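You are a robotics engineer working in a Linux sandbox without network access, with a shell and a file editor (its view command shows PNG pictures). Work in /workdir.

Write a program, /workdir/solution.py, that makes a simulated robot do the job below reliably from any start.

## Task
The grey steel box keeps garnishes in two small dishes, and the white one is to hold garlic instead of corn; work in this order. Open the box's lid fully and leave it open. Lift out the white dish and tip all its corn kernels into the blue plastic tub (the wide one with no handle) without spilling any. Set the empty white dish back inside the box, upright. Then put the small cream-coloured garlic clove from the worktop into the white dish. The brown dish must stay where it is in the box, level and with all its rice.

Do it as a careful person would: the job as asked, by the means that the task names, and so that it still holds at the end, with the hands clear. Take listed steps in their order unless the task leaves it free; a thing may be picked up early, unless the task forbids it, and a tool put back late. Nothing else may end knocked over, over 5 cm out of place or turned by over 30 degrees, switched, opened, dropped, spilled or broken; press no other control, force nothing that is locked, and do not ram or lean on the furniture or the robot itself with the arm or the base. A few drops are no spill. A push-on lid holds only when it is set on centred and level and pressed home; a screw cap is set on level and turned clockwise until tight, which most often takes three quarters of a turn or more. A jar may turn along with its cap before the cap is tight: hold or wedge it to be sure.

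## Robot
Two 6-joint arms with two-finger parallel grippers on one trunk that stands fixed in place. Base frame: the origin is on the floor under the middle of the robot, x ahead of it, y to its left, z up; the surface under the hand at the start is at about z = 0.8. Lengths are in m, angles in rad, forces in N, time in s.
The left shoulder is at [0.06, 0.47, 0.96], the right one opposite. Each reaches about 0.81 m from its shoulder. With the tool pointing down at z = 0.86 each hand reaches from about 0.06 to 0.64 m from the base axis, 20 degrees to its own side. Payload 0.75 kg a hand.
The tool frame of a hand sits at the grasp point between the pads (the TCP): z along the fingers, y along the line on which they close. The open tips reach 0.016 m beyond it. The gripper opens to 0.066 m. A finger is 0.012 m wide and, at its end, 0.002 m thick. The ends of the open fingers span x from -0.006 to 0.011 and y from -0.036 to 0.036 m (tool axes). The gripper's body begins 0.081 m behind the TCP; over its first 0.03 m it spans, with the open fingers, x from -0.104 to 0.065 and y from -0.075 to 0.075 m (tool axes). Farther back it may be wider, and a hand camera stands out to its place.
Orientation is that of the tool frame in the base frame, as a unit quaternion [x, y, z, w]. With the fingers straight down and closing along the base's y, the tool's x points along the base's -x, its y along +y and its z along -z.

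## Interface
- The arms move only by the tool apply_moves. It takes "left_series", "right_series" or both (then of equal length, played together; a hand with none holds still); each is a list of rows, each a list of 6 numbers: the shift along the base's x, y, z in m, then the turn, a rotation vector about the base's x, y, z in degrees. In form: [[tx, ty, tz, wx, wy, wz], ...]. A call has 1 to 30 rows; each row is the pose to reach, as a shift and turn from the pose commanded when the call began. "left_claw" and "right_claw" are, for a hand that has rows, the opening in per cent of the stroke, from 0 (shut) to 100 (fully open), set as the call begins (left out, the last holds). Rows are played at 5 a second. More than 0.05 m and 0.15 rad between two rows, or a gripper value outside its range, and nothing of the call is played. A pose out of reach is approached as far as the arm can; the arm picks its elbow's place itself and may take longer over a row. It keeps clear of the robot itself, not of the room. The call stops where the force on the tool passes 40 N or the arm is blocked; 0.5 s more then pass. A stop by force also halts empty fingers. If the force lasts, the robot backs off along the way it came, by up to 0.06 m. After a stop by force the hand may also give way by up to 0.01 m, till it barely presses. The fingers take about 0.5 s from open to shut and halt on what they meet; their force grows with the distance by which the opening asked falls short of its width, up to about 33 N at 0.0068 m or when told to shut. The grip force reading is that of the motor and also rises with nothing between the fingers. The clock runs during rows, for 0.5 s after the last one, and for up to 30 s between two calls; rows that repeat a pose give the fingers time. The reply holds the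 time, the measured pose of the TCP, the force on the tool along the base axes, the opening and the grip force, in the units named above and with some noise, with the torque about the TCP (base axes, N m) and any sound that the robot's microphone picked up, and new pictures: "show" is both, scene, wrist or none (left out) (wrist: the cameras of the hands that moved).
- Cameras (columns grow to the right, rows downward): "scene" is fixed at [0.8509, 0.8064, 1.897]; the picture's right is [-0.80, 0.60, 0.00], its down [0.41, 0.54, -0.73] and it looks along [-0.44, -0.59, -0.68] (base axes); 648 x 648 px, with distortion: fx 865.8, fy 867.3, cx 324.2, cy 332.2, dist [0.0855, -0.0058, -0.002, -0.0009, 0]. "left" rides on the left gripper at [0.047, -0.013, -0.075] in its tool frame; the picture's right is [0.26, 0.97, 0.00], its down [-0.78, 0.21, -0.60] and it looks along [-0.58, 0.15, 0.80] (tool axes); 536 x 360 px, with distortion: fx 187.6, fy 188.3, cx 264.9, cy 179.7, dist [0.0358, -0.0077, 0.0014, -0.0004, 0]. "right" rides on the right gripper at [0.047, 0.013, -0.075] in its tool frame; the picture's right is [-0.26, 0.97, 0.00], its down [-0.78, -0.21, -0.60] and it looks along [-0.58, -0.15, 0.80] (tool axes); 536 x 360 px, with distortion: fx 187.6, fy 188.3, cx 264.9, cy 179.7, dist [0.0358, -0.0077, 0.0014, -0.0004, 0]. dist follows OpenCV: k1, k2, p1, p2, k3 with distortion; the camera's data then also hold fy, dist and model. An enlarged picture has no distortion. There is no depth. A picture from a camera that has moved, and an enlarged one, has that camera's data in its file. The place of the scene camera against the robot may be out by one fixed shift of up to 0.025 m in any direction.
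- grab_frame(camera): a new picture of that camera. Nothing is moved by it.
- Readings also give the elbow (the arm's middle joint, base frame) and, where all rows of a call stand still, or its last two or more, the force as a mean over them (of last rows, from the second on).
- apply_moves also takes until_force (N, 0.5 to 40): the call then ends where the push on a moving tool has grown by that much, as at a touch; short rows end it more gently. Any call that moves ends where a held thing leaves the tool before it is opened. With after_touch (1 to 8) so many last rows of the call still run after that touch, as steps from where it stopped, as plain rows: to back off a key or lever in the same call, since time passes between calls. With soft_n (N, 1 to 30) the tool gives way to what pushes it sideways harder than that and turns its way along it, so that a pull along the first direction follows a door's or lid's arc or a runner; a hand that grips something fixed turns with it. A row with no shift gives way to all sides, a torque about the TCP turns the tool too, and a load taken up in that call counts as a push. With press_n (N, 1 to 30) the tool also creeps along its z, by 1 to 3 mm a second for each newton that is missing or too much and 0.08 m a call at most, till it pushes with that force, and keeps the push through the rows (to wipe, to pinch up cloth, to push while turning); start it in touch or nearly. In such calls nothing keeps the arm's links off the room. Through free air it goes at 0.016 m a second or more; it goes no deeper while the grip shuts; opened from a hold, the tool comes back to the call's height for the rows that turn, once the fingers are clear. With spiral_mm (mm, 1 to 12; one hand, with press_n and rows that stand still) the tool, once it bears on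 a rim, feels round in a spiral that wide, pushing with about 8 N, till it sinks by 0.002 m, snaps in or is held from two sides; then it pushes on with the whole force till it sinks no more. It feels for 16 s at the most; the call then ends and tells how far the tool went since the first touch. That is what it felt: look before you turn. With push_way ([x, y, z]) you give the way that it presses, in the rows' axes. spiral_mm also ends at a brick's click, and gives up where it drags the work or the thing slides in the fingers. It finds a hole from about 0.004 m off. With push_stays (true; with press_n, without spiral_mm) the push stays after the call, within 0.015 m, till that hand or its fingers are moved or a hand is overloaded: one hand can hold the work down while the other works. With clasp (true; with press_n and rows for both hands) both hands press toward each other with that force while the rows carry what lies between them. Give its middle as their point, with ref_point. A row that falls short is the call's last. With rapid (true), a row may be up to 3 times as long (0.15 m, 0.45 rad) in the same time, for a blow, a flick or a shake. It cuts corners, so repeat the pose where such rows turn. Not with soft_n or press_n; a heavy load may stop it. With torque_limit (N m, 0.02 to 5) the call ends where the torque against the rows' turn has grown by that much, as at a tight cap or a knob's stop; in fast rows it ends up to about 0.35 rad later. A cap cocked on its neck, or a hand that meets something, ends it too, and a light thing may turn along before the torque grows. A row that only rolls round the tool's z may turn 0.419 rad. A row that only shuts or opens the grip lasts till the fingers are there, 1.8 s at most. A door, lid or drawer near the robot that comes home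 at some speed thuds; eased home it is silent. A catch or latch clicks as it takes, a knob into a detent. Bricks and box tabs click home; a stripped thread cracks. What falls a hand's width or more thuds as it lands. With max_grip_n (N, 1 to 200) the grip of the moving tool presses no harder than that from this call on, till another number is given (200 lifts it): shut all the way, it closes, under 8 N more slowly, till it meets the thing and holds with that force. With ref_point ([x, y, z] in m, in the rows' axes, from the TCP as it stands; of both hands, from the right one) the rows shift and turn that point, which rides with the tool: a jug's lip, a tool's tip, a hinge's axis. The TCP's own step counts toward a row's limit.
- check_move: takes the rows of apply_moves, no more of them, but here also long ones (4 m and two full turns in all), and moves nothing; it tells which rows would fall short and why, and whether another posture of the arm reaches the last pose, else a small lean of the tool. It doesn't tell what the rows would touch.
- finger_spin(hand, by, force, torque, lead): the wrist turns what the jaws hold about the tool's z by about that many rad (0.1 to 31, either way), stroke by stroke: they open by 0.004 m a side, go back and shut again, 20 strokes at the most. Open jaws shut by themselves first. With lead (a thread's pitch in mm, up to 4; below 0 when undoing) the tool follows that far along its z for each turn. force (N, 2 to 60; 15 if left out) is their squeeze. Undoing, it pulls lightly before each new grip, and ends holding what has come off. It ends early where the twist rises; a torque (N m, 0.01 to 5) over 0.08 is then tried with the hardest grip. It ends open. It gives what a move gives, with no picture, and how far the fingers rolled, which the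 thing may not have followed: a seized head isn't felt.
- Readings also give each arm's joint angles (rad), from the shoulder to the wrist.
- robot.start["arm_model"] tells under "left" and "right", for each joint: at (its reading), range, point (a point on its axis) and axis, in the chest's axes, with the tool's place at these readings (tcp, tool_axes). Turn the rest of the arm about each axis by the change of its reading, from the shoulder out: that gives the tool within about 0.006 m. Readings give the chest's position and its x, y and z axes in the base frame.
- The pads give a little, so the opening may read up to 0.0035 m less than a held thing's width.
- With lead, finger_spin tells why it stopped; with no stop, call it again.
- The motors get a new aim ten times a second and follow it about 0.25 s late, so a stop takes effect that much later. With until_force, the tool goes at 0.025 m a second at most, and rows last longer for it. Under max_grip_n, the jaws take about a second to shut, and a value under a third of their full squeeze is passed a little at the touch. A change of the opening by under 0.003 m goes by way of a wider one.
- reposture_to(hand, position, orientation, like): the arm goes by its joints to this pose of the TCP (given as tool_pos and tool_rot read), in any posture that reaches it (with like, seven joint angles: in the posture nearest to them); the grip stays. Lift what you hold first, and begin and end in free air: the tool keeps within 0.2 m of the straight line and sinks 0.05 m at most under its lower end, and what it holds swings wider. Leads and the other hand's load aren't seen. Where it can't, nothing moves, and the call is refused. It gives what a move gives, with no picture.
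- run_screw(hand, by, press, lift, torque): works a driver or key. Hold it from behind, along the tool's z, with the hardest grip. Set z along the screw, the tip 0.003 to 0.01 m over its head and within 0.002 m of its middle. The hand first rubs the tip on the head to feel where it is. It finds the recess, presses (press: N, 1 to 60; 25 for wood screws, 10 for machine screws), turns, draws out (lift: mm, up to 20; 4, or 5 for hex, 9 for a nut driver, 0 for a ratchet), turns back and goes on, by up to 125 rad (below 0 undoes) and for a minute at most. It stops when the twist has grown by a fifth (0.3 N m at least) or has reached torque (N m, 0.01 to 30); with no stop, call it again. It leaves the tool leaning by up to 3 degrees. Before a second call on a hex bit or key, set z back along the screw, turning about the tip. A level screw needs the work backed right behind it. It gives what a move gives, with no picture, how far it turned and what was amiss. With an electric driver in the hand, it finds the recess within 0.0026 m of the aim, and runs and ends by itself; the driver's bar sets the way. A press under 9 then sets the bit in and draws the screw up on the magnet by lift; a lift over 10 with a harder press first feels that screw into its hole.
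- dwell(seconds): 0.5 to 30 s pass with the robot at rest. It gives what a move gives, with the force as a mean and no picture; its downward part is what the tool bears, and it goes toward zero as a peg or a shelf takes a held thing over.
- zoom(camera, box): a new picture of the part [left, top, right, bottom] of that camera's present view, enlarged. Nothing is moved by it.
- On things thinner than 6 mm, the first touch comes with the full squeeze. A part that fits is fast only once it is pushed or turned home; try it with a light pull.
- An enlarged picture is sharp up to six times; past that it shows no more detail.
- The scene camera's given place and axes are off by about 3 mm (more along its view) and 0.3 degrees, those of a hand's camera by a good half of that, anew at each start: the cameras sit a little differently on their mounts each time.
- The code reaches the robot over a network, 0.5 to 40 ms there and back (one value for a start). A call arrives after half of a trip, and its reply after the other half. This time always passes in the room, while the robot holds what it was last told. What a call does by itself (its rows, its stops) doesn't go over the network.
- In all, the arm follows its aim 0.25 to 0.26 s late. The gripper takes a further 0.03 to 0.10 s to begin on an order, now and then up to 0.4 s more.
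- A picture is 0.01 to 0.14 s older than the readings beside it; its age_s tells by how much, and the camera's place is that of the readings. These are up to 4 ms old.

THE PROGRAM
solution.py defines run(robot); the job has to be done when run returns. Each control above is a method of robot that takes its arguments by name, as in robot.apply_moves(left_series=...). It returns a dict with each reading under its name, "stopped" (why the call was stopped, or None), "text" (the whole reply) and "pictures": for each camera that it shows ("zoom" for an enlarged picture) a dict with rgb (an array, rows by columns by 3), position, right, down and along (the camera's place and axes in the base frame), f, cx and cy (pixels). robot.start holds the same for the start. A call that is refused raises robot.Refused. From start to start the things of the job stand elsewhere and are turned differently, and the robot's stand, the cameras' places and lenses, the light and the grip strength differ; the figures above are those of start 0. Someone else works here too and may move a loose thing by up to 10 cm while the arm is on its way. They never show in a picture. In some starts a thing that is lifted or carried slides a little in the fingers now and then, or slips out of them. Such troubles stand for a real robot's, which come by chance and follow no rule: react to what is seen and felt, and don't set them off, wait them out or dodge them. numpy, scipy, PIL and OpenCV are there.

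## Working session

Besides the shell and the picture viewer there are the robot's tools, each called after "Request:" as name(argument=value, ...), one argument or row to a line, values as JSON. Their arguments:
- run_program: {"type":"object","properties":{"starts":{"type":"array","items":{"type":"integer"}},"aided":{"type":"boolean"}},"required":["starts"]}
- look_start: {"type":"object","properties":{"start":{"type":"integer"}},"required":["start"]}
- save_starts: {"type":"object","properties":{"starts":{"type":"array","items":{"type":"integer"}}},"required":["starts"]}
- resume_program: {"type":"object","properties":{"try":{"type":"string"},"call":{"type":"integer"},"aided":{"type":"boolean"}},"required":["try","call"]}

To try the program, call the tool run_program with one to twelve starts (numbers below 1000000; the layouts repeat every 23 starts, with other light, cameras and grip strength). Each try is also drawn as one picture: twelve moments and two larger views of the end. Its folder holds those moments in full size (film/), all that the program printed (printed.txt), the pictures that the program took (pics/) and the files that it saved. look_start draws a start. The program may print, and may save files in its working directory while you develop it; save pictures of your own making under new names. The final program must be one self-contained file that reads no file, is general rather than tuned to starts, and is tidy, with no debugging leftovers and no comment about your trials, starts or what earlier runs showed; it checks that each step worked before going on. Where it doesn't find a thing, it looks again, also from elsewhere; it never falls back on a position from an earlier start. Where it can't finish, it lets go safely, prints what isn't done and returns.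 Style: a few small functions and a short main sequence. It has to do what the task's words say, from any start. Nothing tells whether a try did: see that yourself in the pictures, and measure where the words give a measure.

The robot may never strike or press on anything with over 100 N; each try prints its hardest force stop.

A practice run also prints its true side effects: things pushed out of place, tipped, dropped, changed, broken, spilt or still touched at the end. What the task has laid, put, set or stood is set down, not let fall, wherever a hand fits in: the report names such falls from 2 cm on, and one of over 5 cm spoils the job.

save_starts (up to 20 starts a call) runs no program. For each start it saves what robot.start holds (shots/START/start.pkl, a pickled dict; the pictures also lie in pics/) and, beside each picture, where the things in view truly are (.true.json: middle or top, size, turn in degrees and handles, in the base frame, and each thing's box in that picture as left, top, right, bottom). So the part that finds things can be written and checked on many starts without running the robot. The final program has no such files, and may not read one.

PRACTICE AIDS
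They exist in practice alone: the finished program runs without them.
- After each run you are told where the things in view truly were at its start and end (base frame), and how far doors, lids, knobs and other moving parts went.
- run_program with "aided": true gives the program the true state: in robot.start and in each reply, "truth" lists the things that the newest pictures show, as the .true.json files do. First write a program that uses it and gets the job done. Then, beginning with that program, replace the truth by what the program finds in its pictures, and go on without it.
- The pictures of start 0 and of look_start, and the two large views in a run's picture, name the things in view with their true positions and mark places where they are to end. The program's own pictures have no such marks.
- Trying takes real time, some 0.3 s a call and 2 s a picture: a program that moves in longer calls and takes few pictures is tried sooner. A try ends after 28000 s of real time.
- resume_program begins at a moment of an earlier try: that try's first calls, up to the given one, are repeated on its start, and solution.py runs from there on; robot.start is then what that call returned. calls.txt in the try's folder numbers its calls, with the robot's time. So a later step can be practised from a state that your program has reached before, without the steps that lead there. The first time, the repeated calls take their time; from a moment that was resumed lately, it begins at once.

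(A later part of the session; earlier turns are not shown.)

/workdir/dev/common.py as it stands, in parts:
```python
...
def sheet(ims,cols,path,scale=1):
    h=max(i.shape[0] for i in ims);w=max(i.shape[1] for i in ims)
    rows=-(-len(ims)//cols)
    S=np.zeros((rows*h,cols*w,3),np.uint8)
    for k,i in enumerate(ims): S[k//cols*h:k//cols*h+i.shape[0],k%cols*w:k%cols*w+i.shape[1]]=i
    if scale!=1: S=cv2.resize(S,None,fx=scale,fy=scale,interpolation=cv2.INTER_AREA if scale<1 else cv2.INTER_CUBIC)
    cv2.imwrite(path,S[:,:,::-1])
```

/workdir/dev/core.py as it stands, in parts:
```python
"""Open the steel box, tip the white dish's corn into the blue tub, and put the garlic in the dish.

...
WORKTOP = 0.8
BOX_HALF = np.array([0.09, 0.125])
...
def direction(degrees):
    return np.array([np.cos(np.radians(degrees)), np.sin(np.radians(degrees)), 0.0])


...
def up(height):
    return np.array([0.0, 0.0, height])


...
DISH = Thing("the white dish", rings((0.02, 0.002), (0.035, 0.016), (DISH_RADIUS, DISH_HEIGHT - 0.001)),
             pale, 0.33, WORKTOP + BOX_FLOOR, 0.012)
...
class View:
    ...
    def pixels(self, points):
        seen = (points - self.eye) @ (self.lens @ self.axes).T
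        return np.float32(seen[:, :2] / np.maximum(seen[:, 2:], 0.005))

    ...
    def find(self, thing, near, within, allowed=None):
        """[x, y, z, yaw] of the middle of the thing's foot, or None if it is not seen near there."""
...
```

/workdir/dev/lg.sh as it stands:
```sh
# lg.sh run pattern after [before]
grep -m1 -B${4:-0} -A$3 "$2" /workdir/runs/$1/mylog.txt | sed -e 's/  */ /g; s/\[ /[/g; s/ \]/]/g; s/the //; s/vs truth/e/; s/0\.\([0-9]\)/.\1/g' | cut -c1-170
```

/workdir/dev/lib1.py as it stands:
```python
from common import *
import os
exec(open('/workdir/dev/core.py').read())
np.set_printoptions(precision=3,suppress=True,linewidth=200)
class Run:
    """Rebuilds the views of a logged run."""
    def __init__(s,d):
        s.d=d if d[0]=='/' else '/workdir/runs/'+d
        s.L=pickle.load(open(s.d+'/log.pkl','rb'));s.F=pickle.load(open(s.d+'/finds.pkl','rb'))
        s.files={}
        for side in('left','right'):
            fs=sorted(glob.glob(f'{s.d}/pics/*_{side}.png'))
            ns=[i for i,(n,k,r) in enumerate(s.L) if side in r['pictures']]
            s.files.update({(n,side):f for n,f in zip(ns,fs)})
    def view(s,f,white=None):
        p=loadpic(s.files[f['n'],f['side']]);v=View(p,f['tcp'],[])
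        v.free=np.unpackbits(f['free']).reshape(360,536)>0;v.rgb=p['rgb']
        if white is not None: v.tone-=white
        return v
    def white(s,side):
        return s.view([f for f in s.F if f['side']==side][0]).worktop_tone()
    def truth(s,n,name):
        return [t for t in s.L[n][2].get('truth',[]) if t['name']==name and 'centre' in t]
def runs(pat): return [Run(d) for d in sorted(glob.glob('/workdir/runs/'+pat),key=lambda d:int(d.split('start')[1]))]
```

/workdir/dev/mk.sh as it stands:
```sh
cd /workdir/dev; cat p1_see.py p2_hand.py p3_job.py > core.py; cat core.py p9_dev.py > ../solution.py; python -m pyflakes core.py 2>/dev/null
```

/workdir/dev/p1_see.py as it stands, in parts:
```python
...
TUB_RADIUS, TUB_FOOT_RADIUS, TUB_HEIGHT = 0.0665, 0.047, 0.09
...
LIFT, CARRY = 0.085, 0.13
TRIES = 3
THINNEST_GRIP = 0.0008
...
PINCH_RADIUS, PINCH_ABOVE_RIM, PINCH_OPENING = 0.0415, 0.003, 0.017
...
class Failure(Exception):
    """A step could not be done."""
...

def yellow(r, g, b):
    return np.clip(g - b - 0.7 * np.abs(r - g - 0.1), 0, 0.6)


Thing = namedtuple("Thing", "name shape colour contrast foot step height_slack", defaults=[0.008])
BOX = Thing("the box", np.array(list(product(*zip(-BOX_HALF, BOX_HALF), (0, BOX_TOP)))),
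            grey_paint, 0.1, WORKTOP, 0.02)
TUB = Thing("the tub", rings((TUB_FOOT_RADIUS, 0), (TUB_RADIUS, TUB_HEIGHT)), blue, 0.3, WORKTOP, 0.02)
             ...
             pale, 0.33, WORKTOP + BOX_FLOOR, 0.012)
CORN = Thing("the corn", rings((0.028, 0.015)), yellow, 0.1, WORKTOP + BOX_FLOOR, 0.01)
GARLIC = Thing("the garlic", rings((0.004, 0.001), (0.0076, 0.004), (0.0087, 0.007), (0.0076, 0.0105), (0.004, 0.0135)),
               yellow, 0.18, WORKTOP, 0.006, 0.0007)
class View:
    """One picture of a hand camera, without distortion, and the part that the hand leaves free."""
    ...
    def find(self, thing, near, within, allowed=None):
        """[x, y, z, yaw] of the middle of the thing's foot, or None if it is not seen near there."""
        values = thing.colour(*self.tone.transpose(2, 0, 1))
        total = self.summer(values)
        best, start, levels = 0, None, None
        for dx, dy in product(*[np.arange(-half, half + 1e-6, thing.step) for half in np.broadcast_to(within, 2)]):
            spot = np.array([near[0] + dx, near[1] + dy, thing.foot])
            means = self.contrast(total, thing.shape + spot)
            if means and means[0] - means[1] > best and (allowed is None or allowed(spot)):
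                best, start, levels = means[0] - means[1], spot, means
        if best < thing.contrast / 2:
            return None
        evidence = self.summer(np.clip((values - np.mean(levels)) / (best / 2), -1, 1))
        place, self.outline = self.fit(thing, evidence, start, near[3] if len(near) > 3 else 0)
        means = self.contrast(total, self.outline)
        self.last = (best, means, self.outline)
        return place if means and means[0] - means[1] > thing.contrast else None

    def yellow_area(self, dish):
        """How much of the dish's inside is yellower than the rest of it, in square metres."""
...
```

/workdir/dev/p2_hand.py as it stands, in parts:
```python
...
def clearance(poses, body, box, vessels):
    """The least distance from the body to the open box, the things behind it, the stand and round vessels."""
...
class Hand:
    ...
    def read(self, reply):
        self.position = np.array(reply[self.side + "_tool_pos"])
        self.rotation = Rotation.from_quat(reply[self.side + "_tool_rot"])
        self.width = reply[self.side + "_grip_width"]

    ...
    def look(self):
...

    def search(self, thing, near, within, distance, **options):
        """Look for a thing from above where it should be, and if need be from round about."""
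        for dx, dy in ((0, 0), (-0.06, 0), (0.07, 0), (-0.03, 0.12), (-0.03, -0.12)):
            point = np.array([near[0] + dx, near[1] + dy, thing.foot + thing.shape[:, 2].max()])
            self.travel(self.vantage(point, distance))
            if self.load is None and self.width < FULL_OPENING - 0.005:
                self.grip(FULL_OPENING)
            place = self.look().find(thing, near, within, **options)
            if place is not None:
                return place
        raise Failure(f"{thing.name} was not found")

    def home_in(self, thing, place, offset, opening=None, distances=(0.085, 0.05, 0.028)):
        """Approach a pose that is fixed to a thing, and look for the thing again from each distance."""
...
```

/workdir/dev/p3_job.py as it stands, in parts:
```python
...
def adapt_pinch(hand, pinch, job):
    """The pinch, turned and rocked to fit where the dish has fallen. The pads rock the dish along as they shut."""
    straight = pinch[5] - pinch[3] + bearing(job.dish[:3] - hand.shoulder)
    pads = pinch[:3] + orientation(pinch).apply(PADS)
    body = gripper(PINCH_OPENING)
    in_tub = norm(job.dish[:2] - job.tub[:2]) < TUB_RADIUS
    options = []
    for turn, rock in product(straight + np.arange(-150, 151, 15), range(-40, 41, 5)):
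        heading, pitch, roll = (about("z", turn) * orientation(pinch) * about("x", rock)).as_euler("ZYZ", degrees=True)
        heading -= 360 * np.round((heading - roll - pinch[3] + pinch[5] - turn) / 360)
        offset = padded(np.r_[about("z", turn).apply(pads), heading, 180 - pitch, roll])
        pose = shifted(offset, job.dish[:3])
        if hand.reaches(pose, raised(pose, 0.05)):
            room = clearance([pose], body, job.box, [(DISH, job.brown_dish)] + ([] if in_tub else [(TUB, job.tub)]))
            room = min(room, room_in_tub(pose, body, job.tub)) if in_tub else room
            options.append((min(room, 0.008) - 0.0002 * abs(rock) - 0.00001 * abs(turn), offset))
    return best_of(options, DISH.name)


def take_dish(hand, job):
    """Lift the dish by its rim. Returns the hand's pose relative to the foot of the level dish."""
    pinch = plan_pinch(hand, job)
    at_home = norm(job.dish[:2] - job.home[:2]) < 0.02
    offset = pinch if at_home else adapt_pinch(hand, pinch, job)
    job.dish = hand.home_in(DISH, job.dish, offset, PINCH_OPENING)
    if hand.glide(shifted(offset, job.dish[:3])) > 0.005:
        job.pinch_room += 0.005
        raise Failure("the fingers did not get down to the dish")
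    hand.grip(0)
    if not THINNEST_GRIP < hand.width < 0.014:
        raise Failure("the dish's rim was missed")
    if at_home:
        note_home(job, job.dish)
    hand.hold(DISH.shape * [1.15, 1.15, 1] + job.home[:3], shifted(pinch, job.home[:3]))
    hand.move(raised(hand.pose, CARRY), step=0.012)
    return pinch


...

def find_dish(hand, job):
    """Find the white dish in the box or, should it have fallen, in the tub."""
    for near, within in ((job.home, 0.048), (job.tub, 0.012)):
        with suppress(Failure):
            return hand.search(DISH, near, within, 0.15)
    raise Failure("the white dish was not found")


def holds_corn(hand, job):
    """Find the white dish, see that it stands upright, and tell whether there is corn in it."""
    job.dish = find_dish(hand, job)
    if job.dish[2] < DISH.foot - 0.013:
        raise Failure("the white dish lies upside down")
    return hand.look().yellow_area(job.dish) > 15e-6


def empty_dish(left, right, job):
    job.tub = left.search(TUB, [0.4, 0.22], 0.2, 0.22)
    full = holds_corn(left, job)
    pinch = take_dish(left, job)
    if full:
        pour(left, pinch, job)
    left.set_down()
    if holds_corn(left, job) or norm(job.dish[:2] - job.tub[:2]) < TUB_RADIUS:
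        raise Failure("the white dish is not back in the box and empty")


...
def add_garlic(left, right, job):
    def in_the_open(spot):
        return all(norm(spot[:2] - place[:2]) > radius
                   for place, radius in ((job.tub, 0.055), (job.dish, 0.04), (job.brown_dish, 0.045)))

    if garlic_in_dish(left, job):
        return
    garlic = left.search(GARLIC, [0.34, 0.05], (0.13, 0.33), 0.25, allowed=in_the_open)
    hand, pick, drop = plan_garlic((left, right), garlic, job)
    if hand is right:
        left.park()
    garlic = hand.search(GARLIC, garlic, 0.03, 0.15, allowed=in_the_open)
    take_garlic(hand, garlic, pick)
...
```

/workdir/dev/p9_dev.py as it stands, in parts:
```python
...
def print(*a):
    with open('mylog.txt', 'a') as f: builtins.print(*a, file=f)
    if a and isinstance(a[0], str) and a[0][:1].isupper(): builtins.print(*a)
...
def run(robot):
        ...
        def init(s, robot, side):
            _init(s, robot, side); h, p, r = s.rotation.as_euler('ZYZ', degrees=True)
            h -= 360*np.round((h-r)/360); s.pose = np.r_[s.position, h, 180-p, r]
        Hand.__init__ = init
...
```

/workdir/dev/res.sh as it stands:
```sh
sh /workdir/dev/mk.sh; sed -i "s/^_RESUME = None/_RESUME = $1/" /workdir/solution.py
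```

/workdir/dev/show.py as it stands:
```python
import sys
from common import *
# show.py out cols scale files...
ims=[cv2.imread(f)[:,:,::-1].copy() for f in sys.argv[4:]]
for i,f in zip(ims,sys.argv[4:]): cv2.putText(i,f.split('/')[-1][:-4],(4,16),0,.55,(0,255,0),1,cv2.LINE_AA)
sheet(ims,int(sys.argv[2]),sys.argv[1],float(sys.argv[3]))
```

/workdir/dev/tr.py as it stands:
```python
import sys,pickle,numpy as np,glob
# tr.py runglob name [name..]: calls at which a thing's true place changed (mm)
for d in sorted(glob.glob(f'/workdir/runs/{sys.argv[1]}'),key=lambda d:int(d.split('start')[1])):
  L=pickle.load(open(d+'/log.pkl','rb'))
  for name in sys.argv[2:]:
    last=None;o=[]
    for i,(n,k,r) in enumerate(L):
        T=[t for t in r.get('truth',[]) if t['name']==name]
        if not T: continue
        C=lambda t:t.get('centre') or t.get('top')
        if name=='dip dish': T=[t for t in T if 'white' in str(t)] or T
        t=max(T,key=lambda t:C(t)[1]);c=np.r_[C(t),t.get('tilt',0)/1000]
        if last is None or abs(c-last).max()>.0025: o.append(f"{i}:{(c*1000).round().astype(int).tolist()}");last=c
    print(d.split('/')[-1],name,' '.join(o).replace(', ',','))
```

View /tmp/a.png

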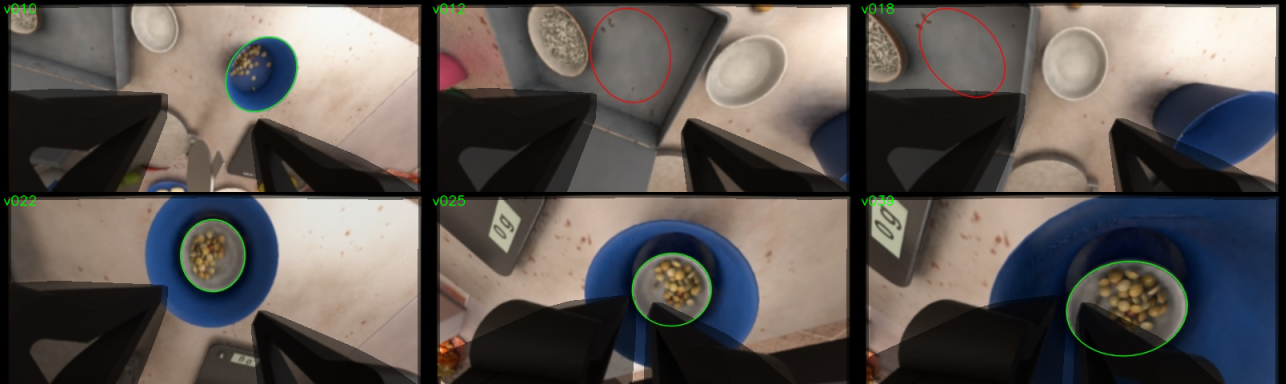

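```bash
cd /workdir/dev; sh mk.sh; cat > t7.py <<'E'
from lib1 import *
import sys
def mk(k):
    return {'a':lambda r,g,b: np.where(r>-0.45,np.clip(g-r,0,0.12),0),
            'b':lambda r,g,b: np.where(r>-0.45,np.clip(b-r,0,0.2),0),
            'c':lambda r,g,b: np.where(r>-0.45,np.clip(g-r-np.maximum(g-0.15,0)/2,0,0.1),0)}[k]
Rs=runs('018_start*')+runs('016_start*')
ims=[]
for R in Rs:
    w=R.white('left');fs=[f for f in R.F if f['side']=='left' and f['thing'] in('the tub','the white dish') and f['tcp'][2]>.97]
    fs=fs[:8] if '018' in R.d else [f for f in fs if f['thing']=='the tub'][:1]+fs[:1]
    for f in fs:
        v=R.view(f,w);o=[]
        for k in 'abc':
            th=DISH._replace(colour=mk(k),contrast=0.01,foot=WORKTOP);v.last=None
            r=v.find(th,[0.4,0.17],(0.12,0.18))
            o.append('-' if r is None else f"{(r[:3]*1000).round().astype(int).tolist()} {v.last[1][0]-v.last[1][1]:.3f}".replace(', ',','))
        print(R.d[-12:],f['n'],' | '.join(o))
        if '018' in R.d and len(ims)<6 and f['n'] in(10,12,18):
            t=v.tone.transpose(2,0,1);ims+=[np.dstack([np.uint8(np.clip(128+x*600,0,255))]*3)[:240] for x in(t[1]-t[0],t[2]-t[0])]
sheet(ims,2,'/tmp/a.png',0.8)
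E
python t7.py; python - <<'E'
import pickle
L=pickle.load(open('/workdir/runs/020_start103/log.pkl','rb'))
print([t for t in L[-1][2]['truth'] if t['name']=='dip dish'])
E
```

```text
018_start103 10 [368,113,803] 0.069 | [367,113,803] 0.109 | [367,114,805] 0.048
018_start103 12 [388,110,804] 0.038 | [388,108,806] 0.049 | [392,107,794] 0.035
018_start103 16 [393,98,810] 0.043 | [371,145,789] 0.075 | [392,106,803] 0.042
018_start103 22 - | - | -
018_start103 24 [361,110,800] 0.072 | [362,112,800] 0.116 | [361,110,800] 0.066
018_start103 26 [533,368,785] 0.012 | [528,368,788] 0.025 | -
018_start103 28 - | [306,413,1022] 0.101 | [363,348,779] 0.018
018_start103 30 [371,108,800] 0.068 | [371,109,800] 0.108 | [381,112,795] 0.049
016_start100 34 [347,239,1022] 0.046 | [358,244,988] 0.063 | [333,251,789] 0.024
016_start100 32 [317,40,791] 0.025 | [315,39,793] 0.064 | [318,42,791] 0.025
016_start101 35 [351,254,931] 0.040 | [351,249,970] 0.090 | -
016_start101 33 - | [317,65,806] 0.045 | [523,418,795] 0.019
016_start102 34 - | [341,201,1141] 0.103 | -
016_start102 32 [325,34,837] 0.012 | [382,124,787] 0.053 | [336,53,814] 0.010
016_start103 34 [340,243,839] 0.039 | [346,282,896] 0.060 | [377,201,1004] 0.034
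016_start103 32 [347,86,846] 0.036 | [331,125,839] 0.073 | [381,56,888] 0.035
016_start104 35 [343,234,1025] 0.073 | [334,232,1032] 0.120 | -
016_start104 33 [320,-18,842] 0.010 | - | -
016_start105 34 [427,-8,816] 0.057 | [355,165,840] 0.029 | [427,-8,816] 0.049
016_start105 32 - | - | [478,110,789] 0.032
016_start106 34 [356,301,829] 0.036 | [370,279,864] 0.075 | -
016_start106 34 [356,301,829] 0.036 | [370,279,864] 0.075 | -
016_start107 34 [352,243,1007] 0.080 | [351,244,1011] 0.107 | [352,250,989] 0.054
016_start107 34 [352,243,1007] 0.080 | [351,244,1011] 0.107 | [352,250,989] 0.054
016_start108 34 [328,286,850] 0.023 | [331,225,1037] 0.122 | [339,242,796] 0.015
016_start108 32 [320,38,843] 0.021 | [325,52,835] 0.057 | -
016_start109 34 [375,199,956] 0.021 | [330,214,799] 0.058 | [450,-93,793] 0.045
016_start109 32 [431,-14,804] 0.067 | [313,163,801] 0.055 | [431,-15,804] 0.057
016_start110 34 [353,270,903] 0.056 | [354,268,914] 0.081 | [427,141,779] 0.011
016_start110 32 - | - | -
016_start111 35 [422,-9,812] 0.065 | [422,-9,812] 0.091 | [422,-9,812] 0.056
016_start111 33 [432,-17,808] 0.067 | [432,-17,808] 0.093 | [432,-17,808] 0.058
[{'name': 'dip dish', 'centre': [0.388, 0.315, 0.821], 'size': [0.085, 0.083, 0.03], 'yaw': -164.0, 'tilt': 5, 'foot_top_z': [0.801, 0.84]}, {'name': 'dip dish', 'centre': [0.43, -0.134, 0.819], 'size': [0.085, 0.083, 0.03], 'yaw': -90.0, 'tilt': 0, 'foot_top_z': [0.804, 0.834]}]
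```

View /tmp/a.png

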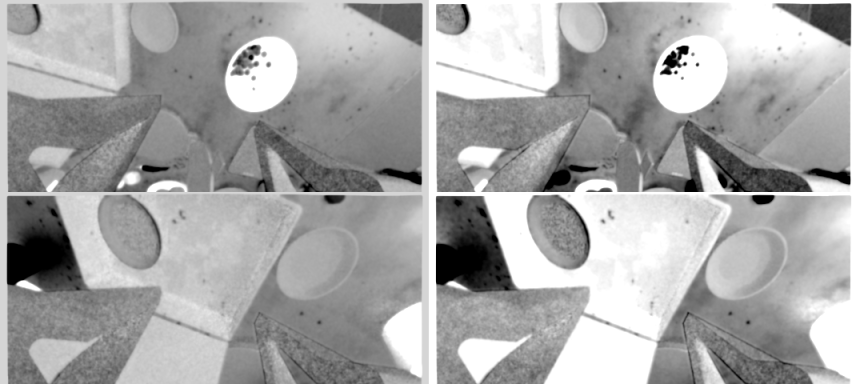

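```bash
cd /workdir/dev; python - <<'E'
p=open('p1_see.py').read()
p=p.replace('''def yellow(r, g, b):''','''def whiter(r, g, b):
    return np.where(r > -0.45, np.clip(g - r, 0, 0.12), 0)


def yellow(r, g, b):''')
p=p.replace('''CORN = Thing(''','''DISH_IN_TUB = DISH._replace(contrast=0.25)
DISH_ON_WORKTOP = DISH._replace(colour=whiter, contrast=0.035, foot=WORKTOP)
CORN = Thing(''')
p=p.replace('''        return place if means and means[0] - means[1] > thing.contrast else None
''','''        plausible = means and means[0] - means[1] > thing.contrast and abs(place[2] - thing.foot) < 0.035
        return place if plausible else None
''')
open('p1_see.py','w').write(p)
p=open('p3_job.py').read()
old=p[p.index("def find_dish("):p.index("def empty_dish")]
p=p.replace(old,'''def find_dish(hand, job):
    """Find the white dish in the box or, should it have fallen, in the tub or on the worktop."""
    between = (job.home + job.tub) / 2
    for thing, near, within in ((DISH, job.home, 0.048), (DISH_IN_TUB, job.tub, 0.012),
                                (DISH_ON_WORKTOP, between, (0.132, 0.18))):
        with suppress(Failure):
            job.dish, job.dish_seen_as = hand.search(thing, near, within, 0.15), thing
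            return
    raise Failure("the white dish was not found")


def holds_corn(hand, job):
    """Find the white dish, see that it stands upright, and tell whether there is corn in it."""
    find_dish(hand, job)
    if job.dish[2] < DISH.foot - 0.016:
        raise Failure("the white dish lies upside down")
    return hand.look().yellow_area(job.dish) > 15e-6


''')
p=p.replace("if holds_corn(left, job) or norm(job.dish[:2] - job.tub[:2]) < TUB_RADIUS:","if holds_corn(left, job) or job.dish_seen_as is not DISH:")
p=p.replace("in_tub = norm(job.dish[:2] - job.tub[:2]) < TUB_RADIUS","in_tub = job.dish_seen_as is DISH_IN_TUB")
p=p.replace("job.dish = hand.home_in(DISH, job.dish, offset, PINCH_OPENING)","job.dish = hand.home_in(job.dish_seen_as, job.dish, offset, PINCH_OPENING)")
open('p3_job.py','w').write(p)
p=open('p9_dev.py').read()
p=p.replace("            h -= 360*np.round((h-r)/360); s.pose","            if side == 'left' and p < 175 and abs(r-40) > 90: h, p, r = h+180, 360-p, (r+360) % 360-180\n            h -= 360*np.round((h-r+60)/360); s.pose")
open('p9_dev.py','w').write(p)
E
sh res.sh "[0.4254,-0.0179,0.8063,0]"
```

```text
(no output)
```

Request:
resume_program(
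  try="016_start103",
  call=70,
  aided=true,
)

```text
start 103: the program ran to its end; ended at 317 s after 163 calls; force stops 0; side effects: none; picture: runs/022_start103/film.png
truly, at the start (base frame, m): cash box lid middle [0.429, -0.07, 0.873], turned to -0.0 degrees (shut 0.0, open 100.0); plastic tub middle [0.398, 0.319, 0.845], turned 39.0 degrees; garlic clove middle [0.32, 0.084, 0.807], turned -147.0 degrees; cash box hook middle [0.331, -0.081, 0.834], turned to 80.0 degrees (shut 0.0, open 80.0); cash box middle [0.43, -0.07, 0.832], turned -90.0 degrees; press lever middle [0.65, -0.05, 0.997], turned to 115.0 degrees (shut -14.0, open 115.0)
truly, at the end (base frame, m): cash box lid middle [0.543, -0.073, 0.953], turned to 100.0 degrees (shut 0.0, open 100.0); dip dish middle [0.42, -0.017, 0.819], turned -30.0 degrees; plastic tub middle [0.399, 0.321, 0.845], turned 46.0 degrees; cash box top [0.429, -0.074, 0.804], turned -90.0 degrees; garlic clove middle [0.418, -0.016, 0.819], turned 81.0 degrees; dip dish middle [0.43, -0.134, 0.819], turned -90.0 degrees; plastic cup middle [0.57, -0.4, 0.854], turned -90.0 degrees; kitchen scale tare button middle [0.544, 0.415, 0.819], slid to -0.0 (shut 0.0, open 0.002); press plate middle [0.647, 0.265, 0.933], turned to 105.0 degrees (shut 0.0, open 105.0); cash box hook middle [0.33, -0.085, 0.834], turned to 80.0 degrees (shut 0.0, open 80.0); enamel mug middle [0.57, -0.54, 0.84], turned -70.0 degrees; cash box middle [0.429, -0.074, 0.832], turned -90.0 degrees; kitchen scale middle [0.63, 0.47, 0.809], turned -90.0 degrees
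truly, parts that move: cash box lid turns from 0 (shut) to 100 (open) degrees: -0 at the start, -0 to 100 on the way, 100 at the end; cash box hook turns from 0 (shut) to 80 (open) degrees: 80 at the start, 80 to 80 on the way, 80 at the end; press lever turns from -14 (shut) to 115 (open) degrees: 115 at the start, 115 to 115 on the way, 115 at the end; kitchen scale tare button slides from 0 (shut) to 2 (open) mm: -0 at the start, -0 to -0 on the way, -0 at the end; press plate turns from 0 (shut) to 105 (open) degrees: 105 at the start, 105 to 105 on the way, 105 at the end
Trouble: the garlic was missed
```

```bash
cd /workdir/dev; sh res.sh "[0.4254,-0.0179,0.8063,0,[0.0,-0.19,0,0,0,0]]"
```

```text
(no output)
```

Request:
resume_program(
  try="016_start103",
  call=71,
  aided=true,
)

```text
start 103: the program ran to its end; ended at 234 s after 76 calls; force stops 0; side effects: dish was dropped, not set down; picture: runs/023_start103/film.png
truly, at the start (base frame, m): cash box lid middle [0.429, -0.07, 0.873], turned to -0.0 degrees (shut 0.0, open 100.0); plastic tub middle [0.398, 0.319, 0.845], turned 39.0 degrees; garlic clove middle [0.32, 0.084, 0.807], turned -147.0 degrees; cash box hook middle [0.331, -0.081, 0.834], turned to 80.0 degrees (shut 0.0, open 80.0); cash box middle [0.43, -0.07, 0.832], turned -90.0 degrees; press lever middle [0.65, -0.05, 0.997], turned to 115.0 degrees (shut -14.0, open 115.0)
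truly, at the end (base frame, m): cash box lid middle [0.543, -0.073, 0.953], turned to 100.0 degrees (shut 0.0, open 100.0); dip dish middle [0.381, 0.098, 0.815], turned -141.0 degrees; plastic tub middle [0.398, 0.319, 0.845], turned 39.0 degrees; cash box top [0.429, -0.074, 0.804], turned -90.0 degrees; garlic clove middle [0.32, 0.084, 0.807], turned -147.0 degrees; dip dish middle [0.43, -0.134, 0.819], turned -90.0 degrees; plastic cup middle [0.57, -0.4, 0.854], turned -90.0 degrees; kitchen scale tare button middle [0.544, 0.415, 0.819], slid to -0.0 (shut 0.0, open 0.002); press plate middle [0.647, 0.265, 0.933], turned to 105.0 degrees (shut 0.0, open 105.0); cash box hook middle [0.33, -0.085, 0.834], turned to 80.0 degrees (shut 0.0, open 80.0); enamel mug middle [0.57, -0.54, 0.84], turned -70.0 degrees; cash box middle [0.429, -0.074, 0.832], turned -90.0 degrees; kitchen scale middle [0.63, 0.47, 0.809], turned -90.0 degrees
truly, parts that move: cash box lid turns from 0 (shut) to 100 (open) degrees: -0 at the start, -0 to 100 on the way, 100 at the end; cash box hook turns from 0 (shut) to 80 (open) degrees: 80 at the start, 80 to 80 on the way, 80 at the end; press lever turns from -14 (shut) to 115 (open) degrees: 115 at the start, 115 to 115 on the way, 115 at the end; kitchen scale tare button slides from 0 (shut) to 2 (open) mm: -0 at the start, -0 to -0 on the way, -0 at the end; press plate turns from 0 (shut) to 105 (open) degrees: 105 at the start, 105 to 105 on the way, 105 at the end
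Trouble: the white dish lies upside down
Trouble: the white dish lies upside down
Trouble: the white dish lies upside down
Not done: empty the white dish into the tub; put the garlic into the white dish
```

```bash
cd /workdir; grep "see.*dish" runs/023_start103/mylog.txt | sed -e 's/  */ /g; s/\[ /[/g; s/ \]/]/g' | head -13 | cut -c1-140; python - <<'E'
import pickle
L=pickle.load(open('/workdir/runs/023_start103/log.pkl','rb'))
print([t for t in L[-1][2]['truth'] if t['name']=='dip dish'][0])
E
sh dev/lg.sh 022_start103 "Trouble: the garlic was missed" 0 9; python dev/tr.py '022_start*' 'garlic clove'
```

```text
 see 12 l the white dish None vs truth None None
 see 14 l the white dish None vs truth None [0.18, -0.52, -0.7]
 see 16 l the white dish None vs truth None [0.24, -0.46, -0.71]
 see 18 l the white dish None vs truth None [0.17, -0.35, -0.5]
 see 20 l the white dish None vs truth None None
 see 22 l the white dish None vs truth None [0.2, -0.69, -0.97]
 see 24 l the white dish None vs truth None [0.13, 0.0, 0.0]
 see 26 l the white dish None vs truth None [0.17, 0.0, 0.0]
 see 28 l the white dish [0.3635 0.1978 0.7741 -2.31] vs truth [-17.5 99.8 -25.9] [0.18, -0.54, -0.92]
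 see 35 l the white dish None vs truth None [0.17, -0.44, -0.76]
 see 37 l the white dish None vs truth None [0.18, -0.59, -0.76]
 see 39 l the white dish None vs truth None [0.23, -0.48, -0.73]
 see 41 l the white dish None vs truth None [0.17, -0.35, -0.51]
{'name': 'dip dish', 'centre': [0.381, 0.098, 0.815], 'size': [0.085, 0.083, 0.03], 'yaw': -141.0, 'tilt': 0, 'foot_top_z': [0.8, 0.83]}
 see 78 l garlic [.3185 .0884 .8 -1.3308] e [-1.5 4.4 0.] [.21, .41, .08]
85 l glide [.3196 .0868 .866] err [.4 .6 -.1] w .0398 [[-2,-1,-1 0,0,0 1,1,0 0,1,0 1,0,0 1,1,0 0,1,0]]
 see 86 l garlic [.3179 .0878 .8 -3.2515] e [-2.1 3.8 -0.] [.26, .42, .08]
91 l glide [.319 .0862 .844] err [-.4 .2 -.1] w .0398 [[1,0,0 0,0,0 0,0,0 0,0,1 0,0,-1]]
 see 92 l garlic [.318 .0877 .8001 -3.1884] e [-2. 3.7 .1] [.33, .42, .08]
98 l glide [.3191 .086 .8061] err [-.5 -0. 12.1] w .04 [[0,-1,0 0,0,0 -1,0,-1 -1,0,4 0,0,4 1,0,-9]]
 see 99 l garlic [.3173 .088 .8018 -4.7434] e [-2.7 4. 1.8] [.33, .42, .08]
astray [.2637 .1744 .4052] .801909132671573
100 l grip 0 w .0001 moved [0. -.1 -.2]
Trouble: garlic was missed
022_start103 garlic clove 0:[320,84,807,0] 100:[335,77,807,20] 135:[332,76,807,17] 136:[323,90,873,16] 137:[412,10,895,25] 139:[413,10,883,25] 140:[414,9,872,25] 141:[414,7,866,25] 142:[414,3,863,25] 143:[414,1,859,25] 144:[414,0,856,25] 147:[415,-3,842,25] 148:[415,-7,834,25] 149:[416,-11,827,25] 150:[416,-13,823,25] 152:[417,-15,819,25] 153:[418,-16,819,19]
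```

```bash
cd /workdir/dev; cat > g2.py <<'E'
import pickle,glob,numpy as np,sys,re
from scipy.spatial.transform import Rotation as R
rows=[]
for pat in sys.argv[1:]:
  for d in sorted(glob.glob(f'/workdir/runs/{pat}_start*')):
    try: L=pickle.load(open(d+'/log.pkl','rb'))
    except Exception: continue
    G=lambda i:next((t for t in L[i][2].get('truth',[]) if t['name']=='garlic clove'),None)
    for i,(n,k,r) in enumerate(L):
        if n=='apply_moves' and k.get('max_grip_n',99)<=10:
            s='left' if 'left_series' in k else 'right'
            a,b=G(i-1),G(i)
            if not a or not b: continue
            rot=R.from_quat(r[s+'_tool_rot']);y=rot.apply([0,1,0]);x=rot.apply([1,0,0]);z=rot.apply([0,0,1])
            rel=(np.degrees(np.arctan2(y[1],y[0]))-a['yaw'])%180
            dsp=(np.array(b['centre'])-a['centre'])*1000
            w2=L[i+1][2].get(s+'_grip_width',0)
            rows.append((rel,f"{d[14:]:13s} {s[0]} rel {rel:4.0f} lean {np.degrees(np.arccos(-z[2])):3.0f} w {r[s+'_grip_width']*1000:4.1f}->{w2*1000:4.1f} dx {dsp@x:3.0f} dy {dsp@y:3.0f} dz {dsp[2]:2.0f} turn {(b['yaw']-a['yaw']+180)%360-180:4.0f} tilt {a.get('tilt')}->{b.get('tilt')}"))
for r in sorted(rows): print(r[1])
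E
python g2.py 015 016 017 019 021 022
```

```text
019_start103  l rel    1 lean   2 w 15.3->15.3 dx  -1 dy  -3 dz  0 turn    3 tilt 0->39
016_start103  l rel    1 lean   1 w 19.1->19.1 dx   1 dy  -1 dz  0 turn   -1 tilt 0->1
021_start103  l rel    1 lean   1 w 15.2->15.2 dx   0 dy  -4 dz  0 turn    4 tilt 0->41
022_start103  l rel    2 lean   1 w  0.1->19.7 dx -14 dy   8 dz  0 turn -104 tilt 0->20
016_start111  l rel    6 lean   1 w 17.1->17.0 dx  -1 dy   8 dz  0 turn   -9 tilt 0->31
016_start108  r rel   18 lean   0 w 17.1->17.4 dx   1 dy  -4 dz  1 turn   -8 tilt 23->23
015_start4    r rel   20 lean   2 w 17.1->17.1 dx  -0 dy   7 dz  0 turn    0 tilt 0->22
016_start106  r rel   27 lean  10 w 22.4->17.5 dx   1 dy  -2 dz  0 turn    1 tilt 0->20
016_start102  r rel   43 lean  20 w 15.3->15.3 dx   1 dy  -1 dz  0 turn   -3 tilt 0->6
016_start107  r rel   46 lean   2 w 16.0->15.9 dx  -2 dy   4 dz  0 turn    0 tilt 0->19
015_start16   r rel   48 lean   0 w 16.1->16.1 dx   1 dy  -4 dz  1 turn   -3 tilt 23->22
017_start100  r rel   56 lean  10 w 15.0->15.0 dx  -0 dy   1 dz  0 turn    0 tilt 0->2
016_start101  l rel   63 lean   1 w 15.4->15.3 dx  -0 dy  -7 dz  0 turn   -5 tilt 0->18
016_start105  r rel   68 lean  20 w 15.5->15.5 dx   1 dy   3 dz  1 turn   -2 tilt 23->15
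016_start110  r rel   84 lean   1 w 14.0->14.0 dx   0 dy   3 dz  0 turn   -4 tilt 0->32
022_start103  l rel  107 lean   9 w 15.4->15.3 dx   1 dy  -3 dz  0 turn   -6 tilt 20->17
016_start109  l rel  119 lean   1 w 15.1->15.0 dx   2 dy   0 dz  0 turn    2 tilt 0->20
015_start8    r rel  143 lean   2 w 15.6->15.6 dx  -1 dy  -8 dz  0 turn    5 tilt 20->19
015_start12   r rel  180 lean   1 w 18.8->18.8 dx   0 dy   6 dz  0 turn   -2 tilt 0->2
016_start104  r rel  180 lean   2 w 18.2->18.1 dx  -0 dy   2 dz  0 turn   -1 tilt 0->18
```

```bash
cd /workdir/dev; cat > g3.py <<'E'
from lib1 import *
ims=[]
for R in runs('022_start*')+runs('016_start*'):
    fs=[f for f in R.F if f['thing']=='the garlic' and f['r'] is not None and f['tcp'][2]<.83 and f['r'][2]<.812]
    if not fs: continue
    f=fs[0];v=R.view(f);c=v.pixels(np.array([f['r'][:3]+up(.007)]))[0].astype(int)
    im=np.uint8(np.clip((np.exp(v.tone)-4)*1.5,0,255));t=R.truth(f['n'],'garlic clove')
    cr=cv2.resize(im[c[1]-40:c[1]+40,c[0]-50:c[0]+50],None,fx=3,fy=3,interpolation=cv2.INTER_CUBIC)
    if t:
        q=(v.pixels(np.array([f['r'][:3]+up(.007)+k*direction(t[0]['yaw']) for k in(0,.018)]))-c+[50,40])*3
        cv2.arrowedLine(cr,tuple(np.int32(q[0]).tolist()),tuple(np.int32(q[1]).tolist()),(0,255,0),1)
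    cv2.putText(cr,R.d[-12:],(4,14),0,.45,(0,255,255),1);ims.append(cr)
sheet(ims,4,'/tmp/a.png',1)
E
python g3.py
```

```text
(no output)
```

View /tmp/a.png

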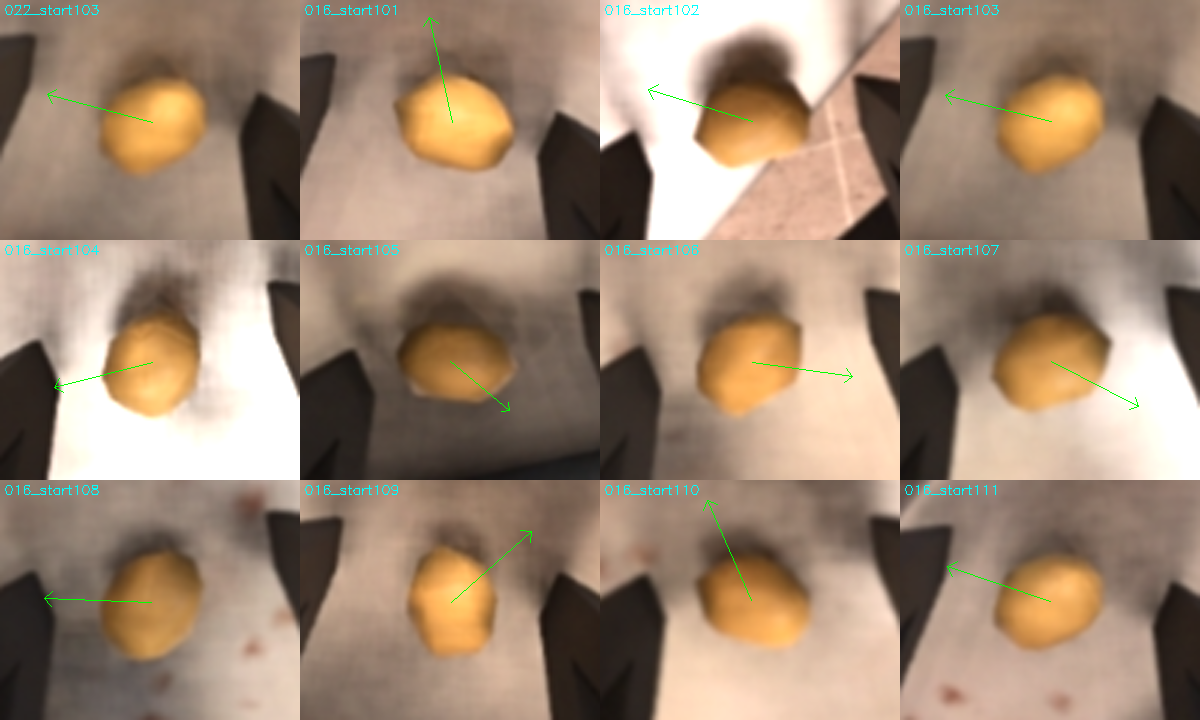

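```bash
cd /workdir/dev; python - <<'E'
p=open('p1_see.py').read()
p=p.replace("abs(place[2] - thing.foot) < 0.035","norm(place[:3] - start) < 0.045").replace("contrast=0.25","contrast=0.3").replace("TRIES = 3","TRIES = 4")
open('p1_see.py','w').write(p)
p=open('p2_hand.py').read()
p=p.replace("def search(self, thing, near, within, distance, **options):","def search(self, thing, near, within, distance, views=5, allowed=None):")
p=p.replace("(-0.03, 0.12), (-0.03, -0.12)):","(-0.03, 0.12), (-0.03, -0.12))[:views]:").replace("find(thing, near, within, **options)","find(thing, near, within, allowed)")
open('p2_hand.py','w').write(p)
p=open('p3_job.py').read()
old=p[p.index("    between = "):p.index('    raise Failure("the white dish was not found")')]
p=p.replace(old,'''    places = [(DISH, job.home, 0.048), (DISH_IN_TUB, job.tub, 0.012),
              (DISH_ON_WORKTOP, (job.home + job.tub) / 2, (0.132, 0.18))]
    for views, (thing, near, within) in product((1, 5), places):
        with suppress(Failure):
            job.dish, job.dish_seen_as = hand.search(thing, near, within, 0.15, views), thing
            return
''')
open('p3_job.py','w').write(p)
E
sh res.sh "[0.4254,-0.0179,0.8063,0,[0.0,-0.19,0,0,0,0]]"; cat > t8.py <<'E'
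from lib1 import *
import sys
# how far the fit goes from its coarse start, per thing
T={t.name:t for t in(BOX,TUB,DISH,CORN,GARLIC)};out={}
_fit=View.fit
def fit(s,thing,total,start,yaw):
    r=_fit(s,thing,total,start,yaw);out.setdefault(thing.name,[]).append(norm(r[0][:3]-start));return r
View.fit=fit
for R in runs(sys.argv[1]):
    W={}
    for f in R.F:
        if f['r'] is None or f['thing']=='the garlic' or f['tcp'][2]<.93 or (f['thing']=='the tub' and f['within']==.12): continue
        R.view(f,f['white']).find(T[f['thing']],f['near'],f['within'])
for k,v in out.items(): print(k,len(v),np.sort(v)[-5:]*1000)
E
python t8.py '016_start*'
```

```text
the box 48 [62.004 62.697 62.975 63.201 64.042]
the corn 12 [15.589 17.758 18.987 20.741 23.504]
the white dish 60 [13.906 14.456 16.302 16.419 19.479]
the tub 14 [14.388 14.784 15.19  15.792 19.355]
```

Request:
resume_program(
  try="016_start103",
  call=71,
  aided=true,
)

```text
start 103: the program ran to its end; ended at 239 s after 69 calls; force stops 0; side effects: dish was dropped, not set down; picture: runs/024_start103/film.png
truly, at the start (base frame, m): cash box lid middle [0.429, -0.07, 0.873], turned to -0.0 degrees (shut 0.0, open 100.0); plastic tub middle [0.398, 0.319, 0.845], turned 39.0 degrees; garlic clove middle [0.32, 0.084, 0.807], turned -147.0 degrees; cash box hook middle [0.331, -0.081, 0.834], turned to 80.0 degrees (shut 0.0, open 80.0); cash box middle [0.43, -0.07, 0.832], turned -90.0 degrees; press lever middle [0.65, -0.05, 0.997], turned to 115.0 degrees (shut -14.0, open 115.0)
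truly, at the end (base frame, m): cash box lid middle [0.543, -0.073, 0.953], turned to 100.0 degrees (shut 0.0, open 100.0); dip dish middle [0.383, 0.105, 0.815], turned -142.0 degrees; plastic tub middle [0.398, 0.319, 0.845], turned 39.0 degrees; cash box top [0.429, -0.074, 0.804], turned -90.0 degrees; garlic clove middle [0.32, 0.084, 0.807], turned -147.0 degrees; dip dish middle [0.43, -0.134, 0.819], turned -90.0 degrees; plastic cup middle [0.57, -0.4, 0.854], turned -90.0 degrees; kitchen scale tare button middle [0.544, 0.415, 0.819], slid to -0.0 (shut 0.0, open 0.002); press plate middle [0.647, 0.265, 0.933], turned to 105.0 degrees (shut 0.0, open 105.0); cash box hook middle [0.33, -0.085, 0.834], turned to 80.0 degrees (shut 0.0, open 80.0); enamel mug middle [0.57, -0.54, 0.84], turned -70.0 degrees; cash box middle [0.429, -0.074, 0.832], turned -90.0 degrees; kitchen scale middle [0.63, 0.47, 0.809], turned -90.0 degrees
truly, parts that move: cash box lid turns from 0 (shut) to 100 (open) degrees: -0 at the start, -0 to 100 on the way, 100 at the end; cash box hook turns from 0 (shut) to 80 (open) degrees: 80 at the start, 80 to 80 on the way, 80 at the end; press lever turns from -14 (shut) to 115 (open) degrees: 115 at the start, 115 to 115 on the way, 115 at the end; kitchen scale tare button slides from 0 (shut) to 2 (open) mm: -0 at the start, -0 to -0 on the way, -0 at the end; press plate turns from 0 (shut) to 105 (open) degrees: 105 at the start, 105 to 105 on the way, 105 at the end
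Trouble: the white dish is no longer where it was
Trouble: the white dish is no longer where it was
Trouble: the white dish is no longer where it was
Trouble: the white dish is no longer where it was
Not done: empty the white dish into the tub; put the garlic into the white dish
```

```bash
cd /workdir; sed -i 's/norm(place\[:3\] - start) < 0.045/norm(place[:3] - start) < 0.012 + thing.shape[:, 0].max()/' dev/p1_see.py; grep "see.*dish\|best" runs/024_start103/mylog.txt | sed -e 's/  */ /g; s/\[ /[/g; s/ \]/]/g' | head -14 | cut -c1-140; cd runs/024_start103; python /workdir/dev/show.py /tmp/a.png 3 0.8 $(ls v*.jpg | sed -n '4p;6,7p')
```

```text
 see 12 l the white dish None vs truth None [0.17, -0.49, -0.66]
 see 14 l the white dish None vs truth None [0.22, -0.67, -0.96]
 see 16 l the white dish [0.3935 -0.0047 0.8144 -1.3944] vs truth [10.5 -109.7 14.4] [0.06, 0.1, 0.04]
best the white dish 6.9 [-0.04 0.011 0.033 -68.17 15. 37.83]
best the white dish 4.0 [-0.007 -0.039 0.033 -36.771 13.069 -25.309]
 see 19 l the white dish None vs truth None None
 see 28 l the white dish None vs truth None [0.18, -0.35, -0.71]
 see 30 l the white dish None vs truth None [0.17, -0.72, -0.97]
 see 32 l the white dish [0.3955 -0.0046 0.8121 -0.9166] vs truth [12.5 -109.6 12.1] [0.06, 0.1, 0.04]
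best the white dish 6.9 [-0.04 0.011 0.033 -68.17 15. 37.83]
best the white dish 4.0 [-0.007 -0.039 0.033 -36.604 13.069 -25.309]
 see 35 l the white dish None vs truth None [0.03, 0.0, 0.0]
 see 44 l the white dish None vs truth None [0.17, -0.45, -0.77]
 see 46 l the white dish None vs truth None [0.17, -0.73, -0.96]
```

View /tmp/a.png

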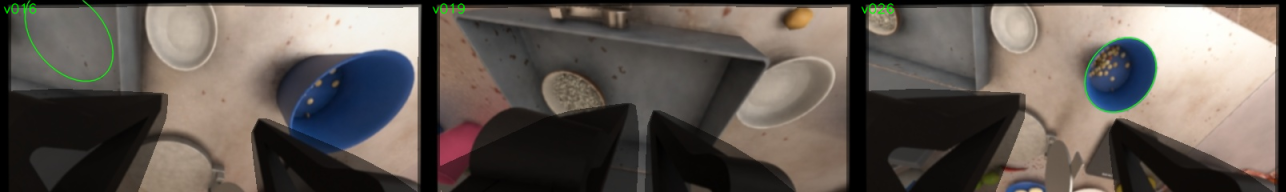

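```bash
cd /workdir/dev; python - <<'E'
p=open('p3_job.py').read()
old=p[p.index("    places = [(DISH, job.home"):p.index('    raise Failure("the white dish was not found")')]
p=p.replace(old,'''    def in_the_open(spot):
        return clearance([np.r_[spot, 0, 0, 0]], np.zeros((1, 3)), job.box, [(TUB, job.tub)]) > 0.02 \\
            and np.any(np.abs(spot - job.box[:3])[:2] > BOX_HALF)

    places = [(DISH, job.home, 0.048, None), (DISH_IN_TUB, job.tub, 0.012, None),
              (DISH_ON_WORKTOP, (job.home + job.tub) / 2 - [0.04, 0, 0, 0], (0.132, 0.18), in_the_open)]
    for views, (thing, near, within, allowed) in product((1, 5), places):
        with suppress(Failure):
            job.dish, job.dish_seen_as = hand.search(thing, near, within, 0.15, views, allowed), thing
            return
''')
p=p.replace('''        return clearance([np.r_[spot, 0, 0, 0]], np.zeros((1, 3)), job.box, [(TUB, job.tub)]) > 0.02 \\
            and np.any(np.abs(spot - job.box[:3])[:2] > BOX_HALF)
''','''        return np.any(np.abs(spot[:2] - job.box[:2]) > BOX_HALF + 0.03) and norm(spot[:2] - job.tub[:2]) > 0.08
''')
open('p3_job.py','w').write(p)
E
sh res.sh "[0.4254,-0.0179,0.8063,0,[0.0,-0.19,0,0,0,0]]"
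```

```text
(no output)
```

Request:
resume_program(
  try="016_start103",
  call=71,
  aided=true,
)

```text
start 103: the program ran to its end; ended at 392 s after 233 calls; force stops 0; side effects: none; picture: runs/025_start103/film.png
truly, at the start (base frame, m): cash box lid middle [0.429, -0.07, 0.873], turned to -0.0 degrees (shut 0.0, open 100.0); plastic tub middle [0.398, 0.319, 0.845], turned 39.0 degrees; garlic clove middle [0.32, 0.084, 0.807], turned -147.0 degrees; cash box hook middle [0.331, -0.081, 0.834], turned to 80.0 degrees (shut 0.0, open 80.0); cash box middle [0.43, -0.07, 0.832], turned -90.0 degrees; press lever middle [0.65, -0.05, 0.997], turned to 115.0 degrees (shut -14.0, open 115.0)
truly, at the end (base frame, m): cash box lid middle [0.543, -0.073, 0.953], turned to 100.0 degrees (shut 0.0, open 100.0); dip dish middle [0.417, -0.017, 0.819], turned -174.0 degrees; plastic tub middle [0.398, 0.319, 0.845], turned 39.0 degrees; cash box top [0.429, -0.074, 0.804], turned -90.0 degrees; garlic clove middle [0.417, -0.021, 0.818], turned -174.0 degrees; dip dish middle [0.43, -0.134, 0.819], turned -90.0 degrees; plastic cup middle [0.57, -0.4, 0.854], turned -90.0 degrees; kitchen scale tare button middle [0.544, 0.415, 0.819], slid to -0.0 (shut 0.0, open 0.002); press plate middle [0.647, 0.265, 0.933], turned to 105.0 degrees (shut 0.0, open 105.0); cash box hook middle [0.33, -0.085, 0.834], turned to 80.0 degrees (shut 0.0, open 80.0); enamel mug middle [0.57, -0.54, 0.84], turned -70.0 degrees; cash box middle [0.429, -0.074, 0.832], turned -90.0 degrees; kitchen scale middle [0.63, 0.47, 0.809], turned -90.0 degrees
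truly, parts that move: cash box lid turns from 0 (shut) to 100 (open) degrees: -0 at the start, -0 to 100 on the way, 100 at the end; cash box hook turns from 0 (shut) to 80 (open) degrees: 80 at the start, 80 to 80 on the way, 80 at the end; press lever turns from -14 (shut) to 115 (open) degrees: 115 at the start, 115 to 115 on the way, 115 at the end; kitchen scale tare button slides from 0 (shut) to 2 (open) mm: -0 at the start, -0 to -0 on the way, -0 at the end; press plate turns from 0 (shut) to 105 (open) degrees: 105 at the start, 105 to 105 on the way, 105 at the end
Trouble: the dish's rim was missed
Trouble: the fingers did not get down to the dish
Trouble: the fingers did not get down to the dish
```

```bash
cd /workdir; grep "see.*dish\|best\|l grip 0 " runs/025_start103/mylog.txt | sed -e 's/  */ /g; s/\[ /[/g; s/ \]/]/g' | head -14 | cut -c1-140
```

```text
 see 12 l the white dish None vs truth None None
 see 14 l the white dish None vs truth None [0.19, -0.71, -0.96]
 see 16 l the white dish [0.3764 0.1099 0.8014 0.1559] vs truth [-7.6 2.9 1.4] [0.05, 0.07, 0.01]
best the white dish 6.9 [-0.04 0.011 0.033 -68.17 15. 37.83]
best the white dish 8.0 [-0.039 0.013 0.033 -70.863 15. 37.83]
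 see 19 l the white dish [0.3778 0.1117 0.7967 0.5366] vs truth [-6.2 4.7 -3.3] [0.06, 0.07, 0.0]
 see 26 l the white dish [0.3783 0.1115 0.7942 1.2388] vs truth [-5.7 4.5 -5.8] [0.06, 0.06, 0.0]
 see 34 l the white dish [0.3804 0.1102 0.7927 4.1689] vs truth [-3.6 3.2 -7.3] [0.06, 0.06, 0.0]
42 l grip 0 w 0.0003 moved [-0.6 1. -3.1]
 see 51 l the white dish None vs truth None None
 see 53 l the white dish None vs truth None [0.2, -0.7, -0.97]
 see 55 l the white dish [0.3983 0.1069 0.8004 -0.789] vs truth [-6.7 2.9 0.4] [0.06, 0.07, 0.01]
best the white dish 6.9 [-0.04 0.011 0.033 -68.17 15. 37.83]
best the white dish 8.0 [-0.04 0.012 0.033 -69.198 15. 37.83]
```

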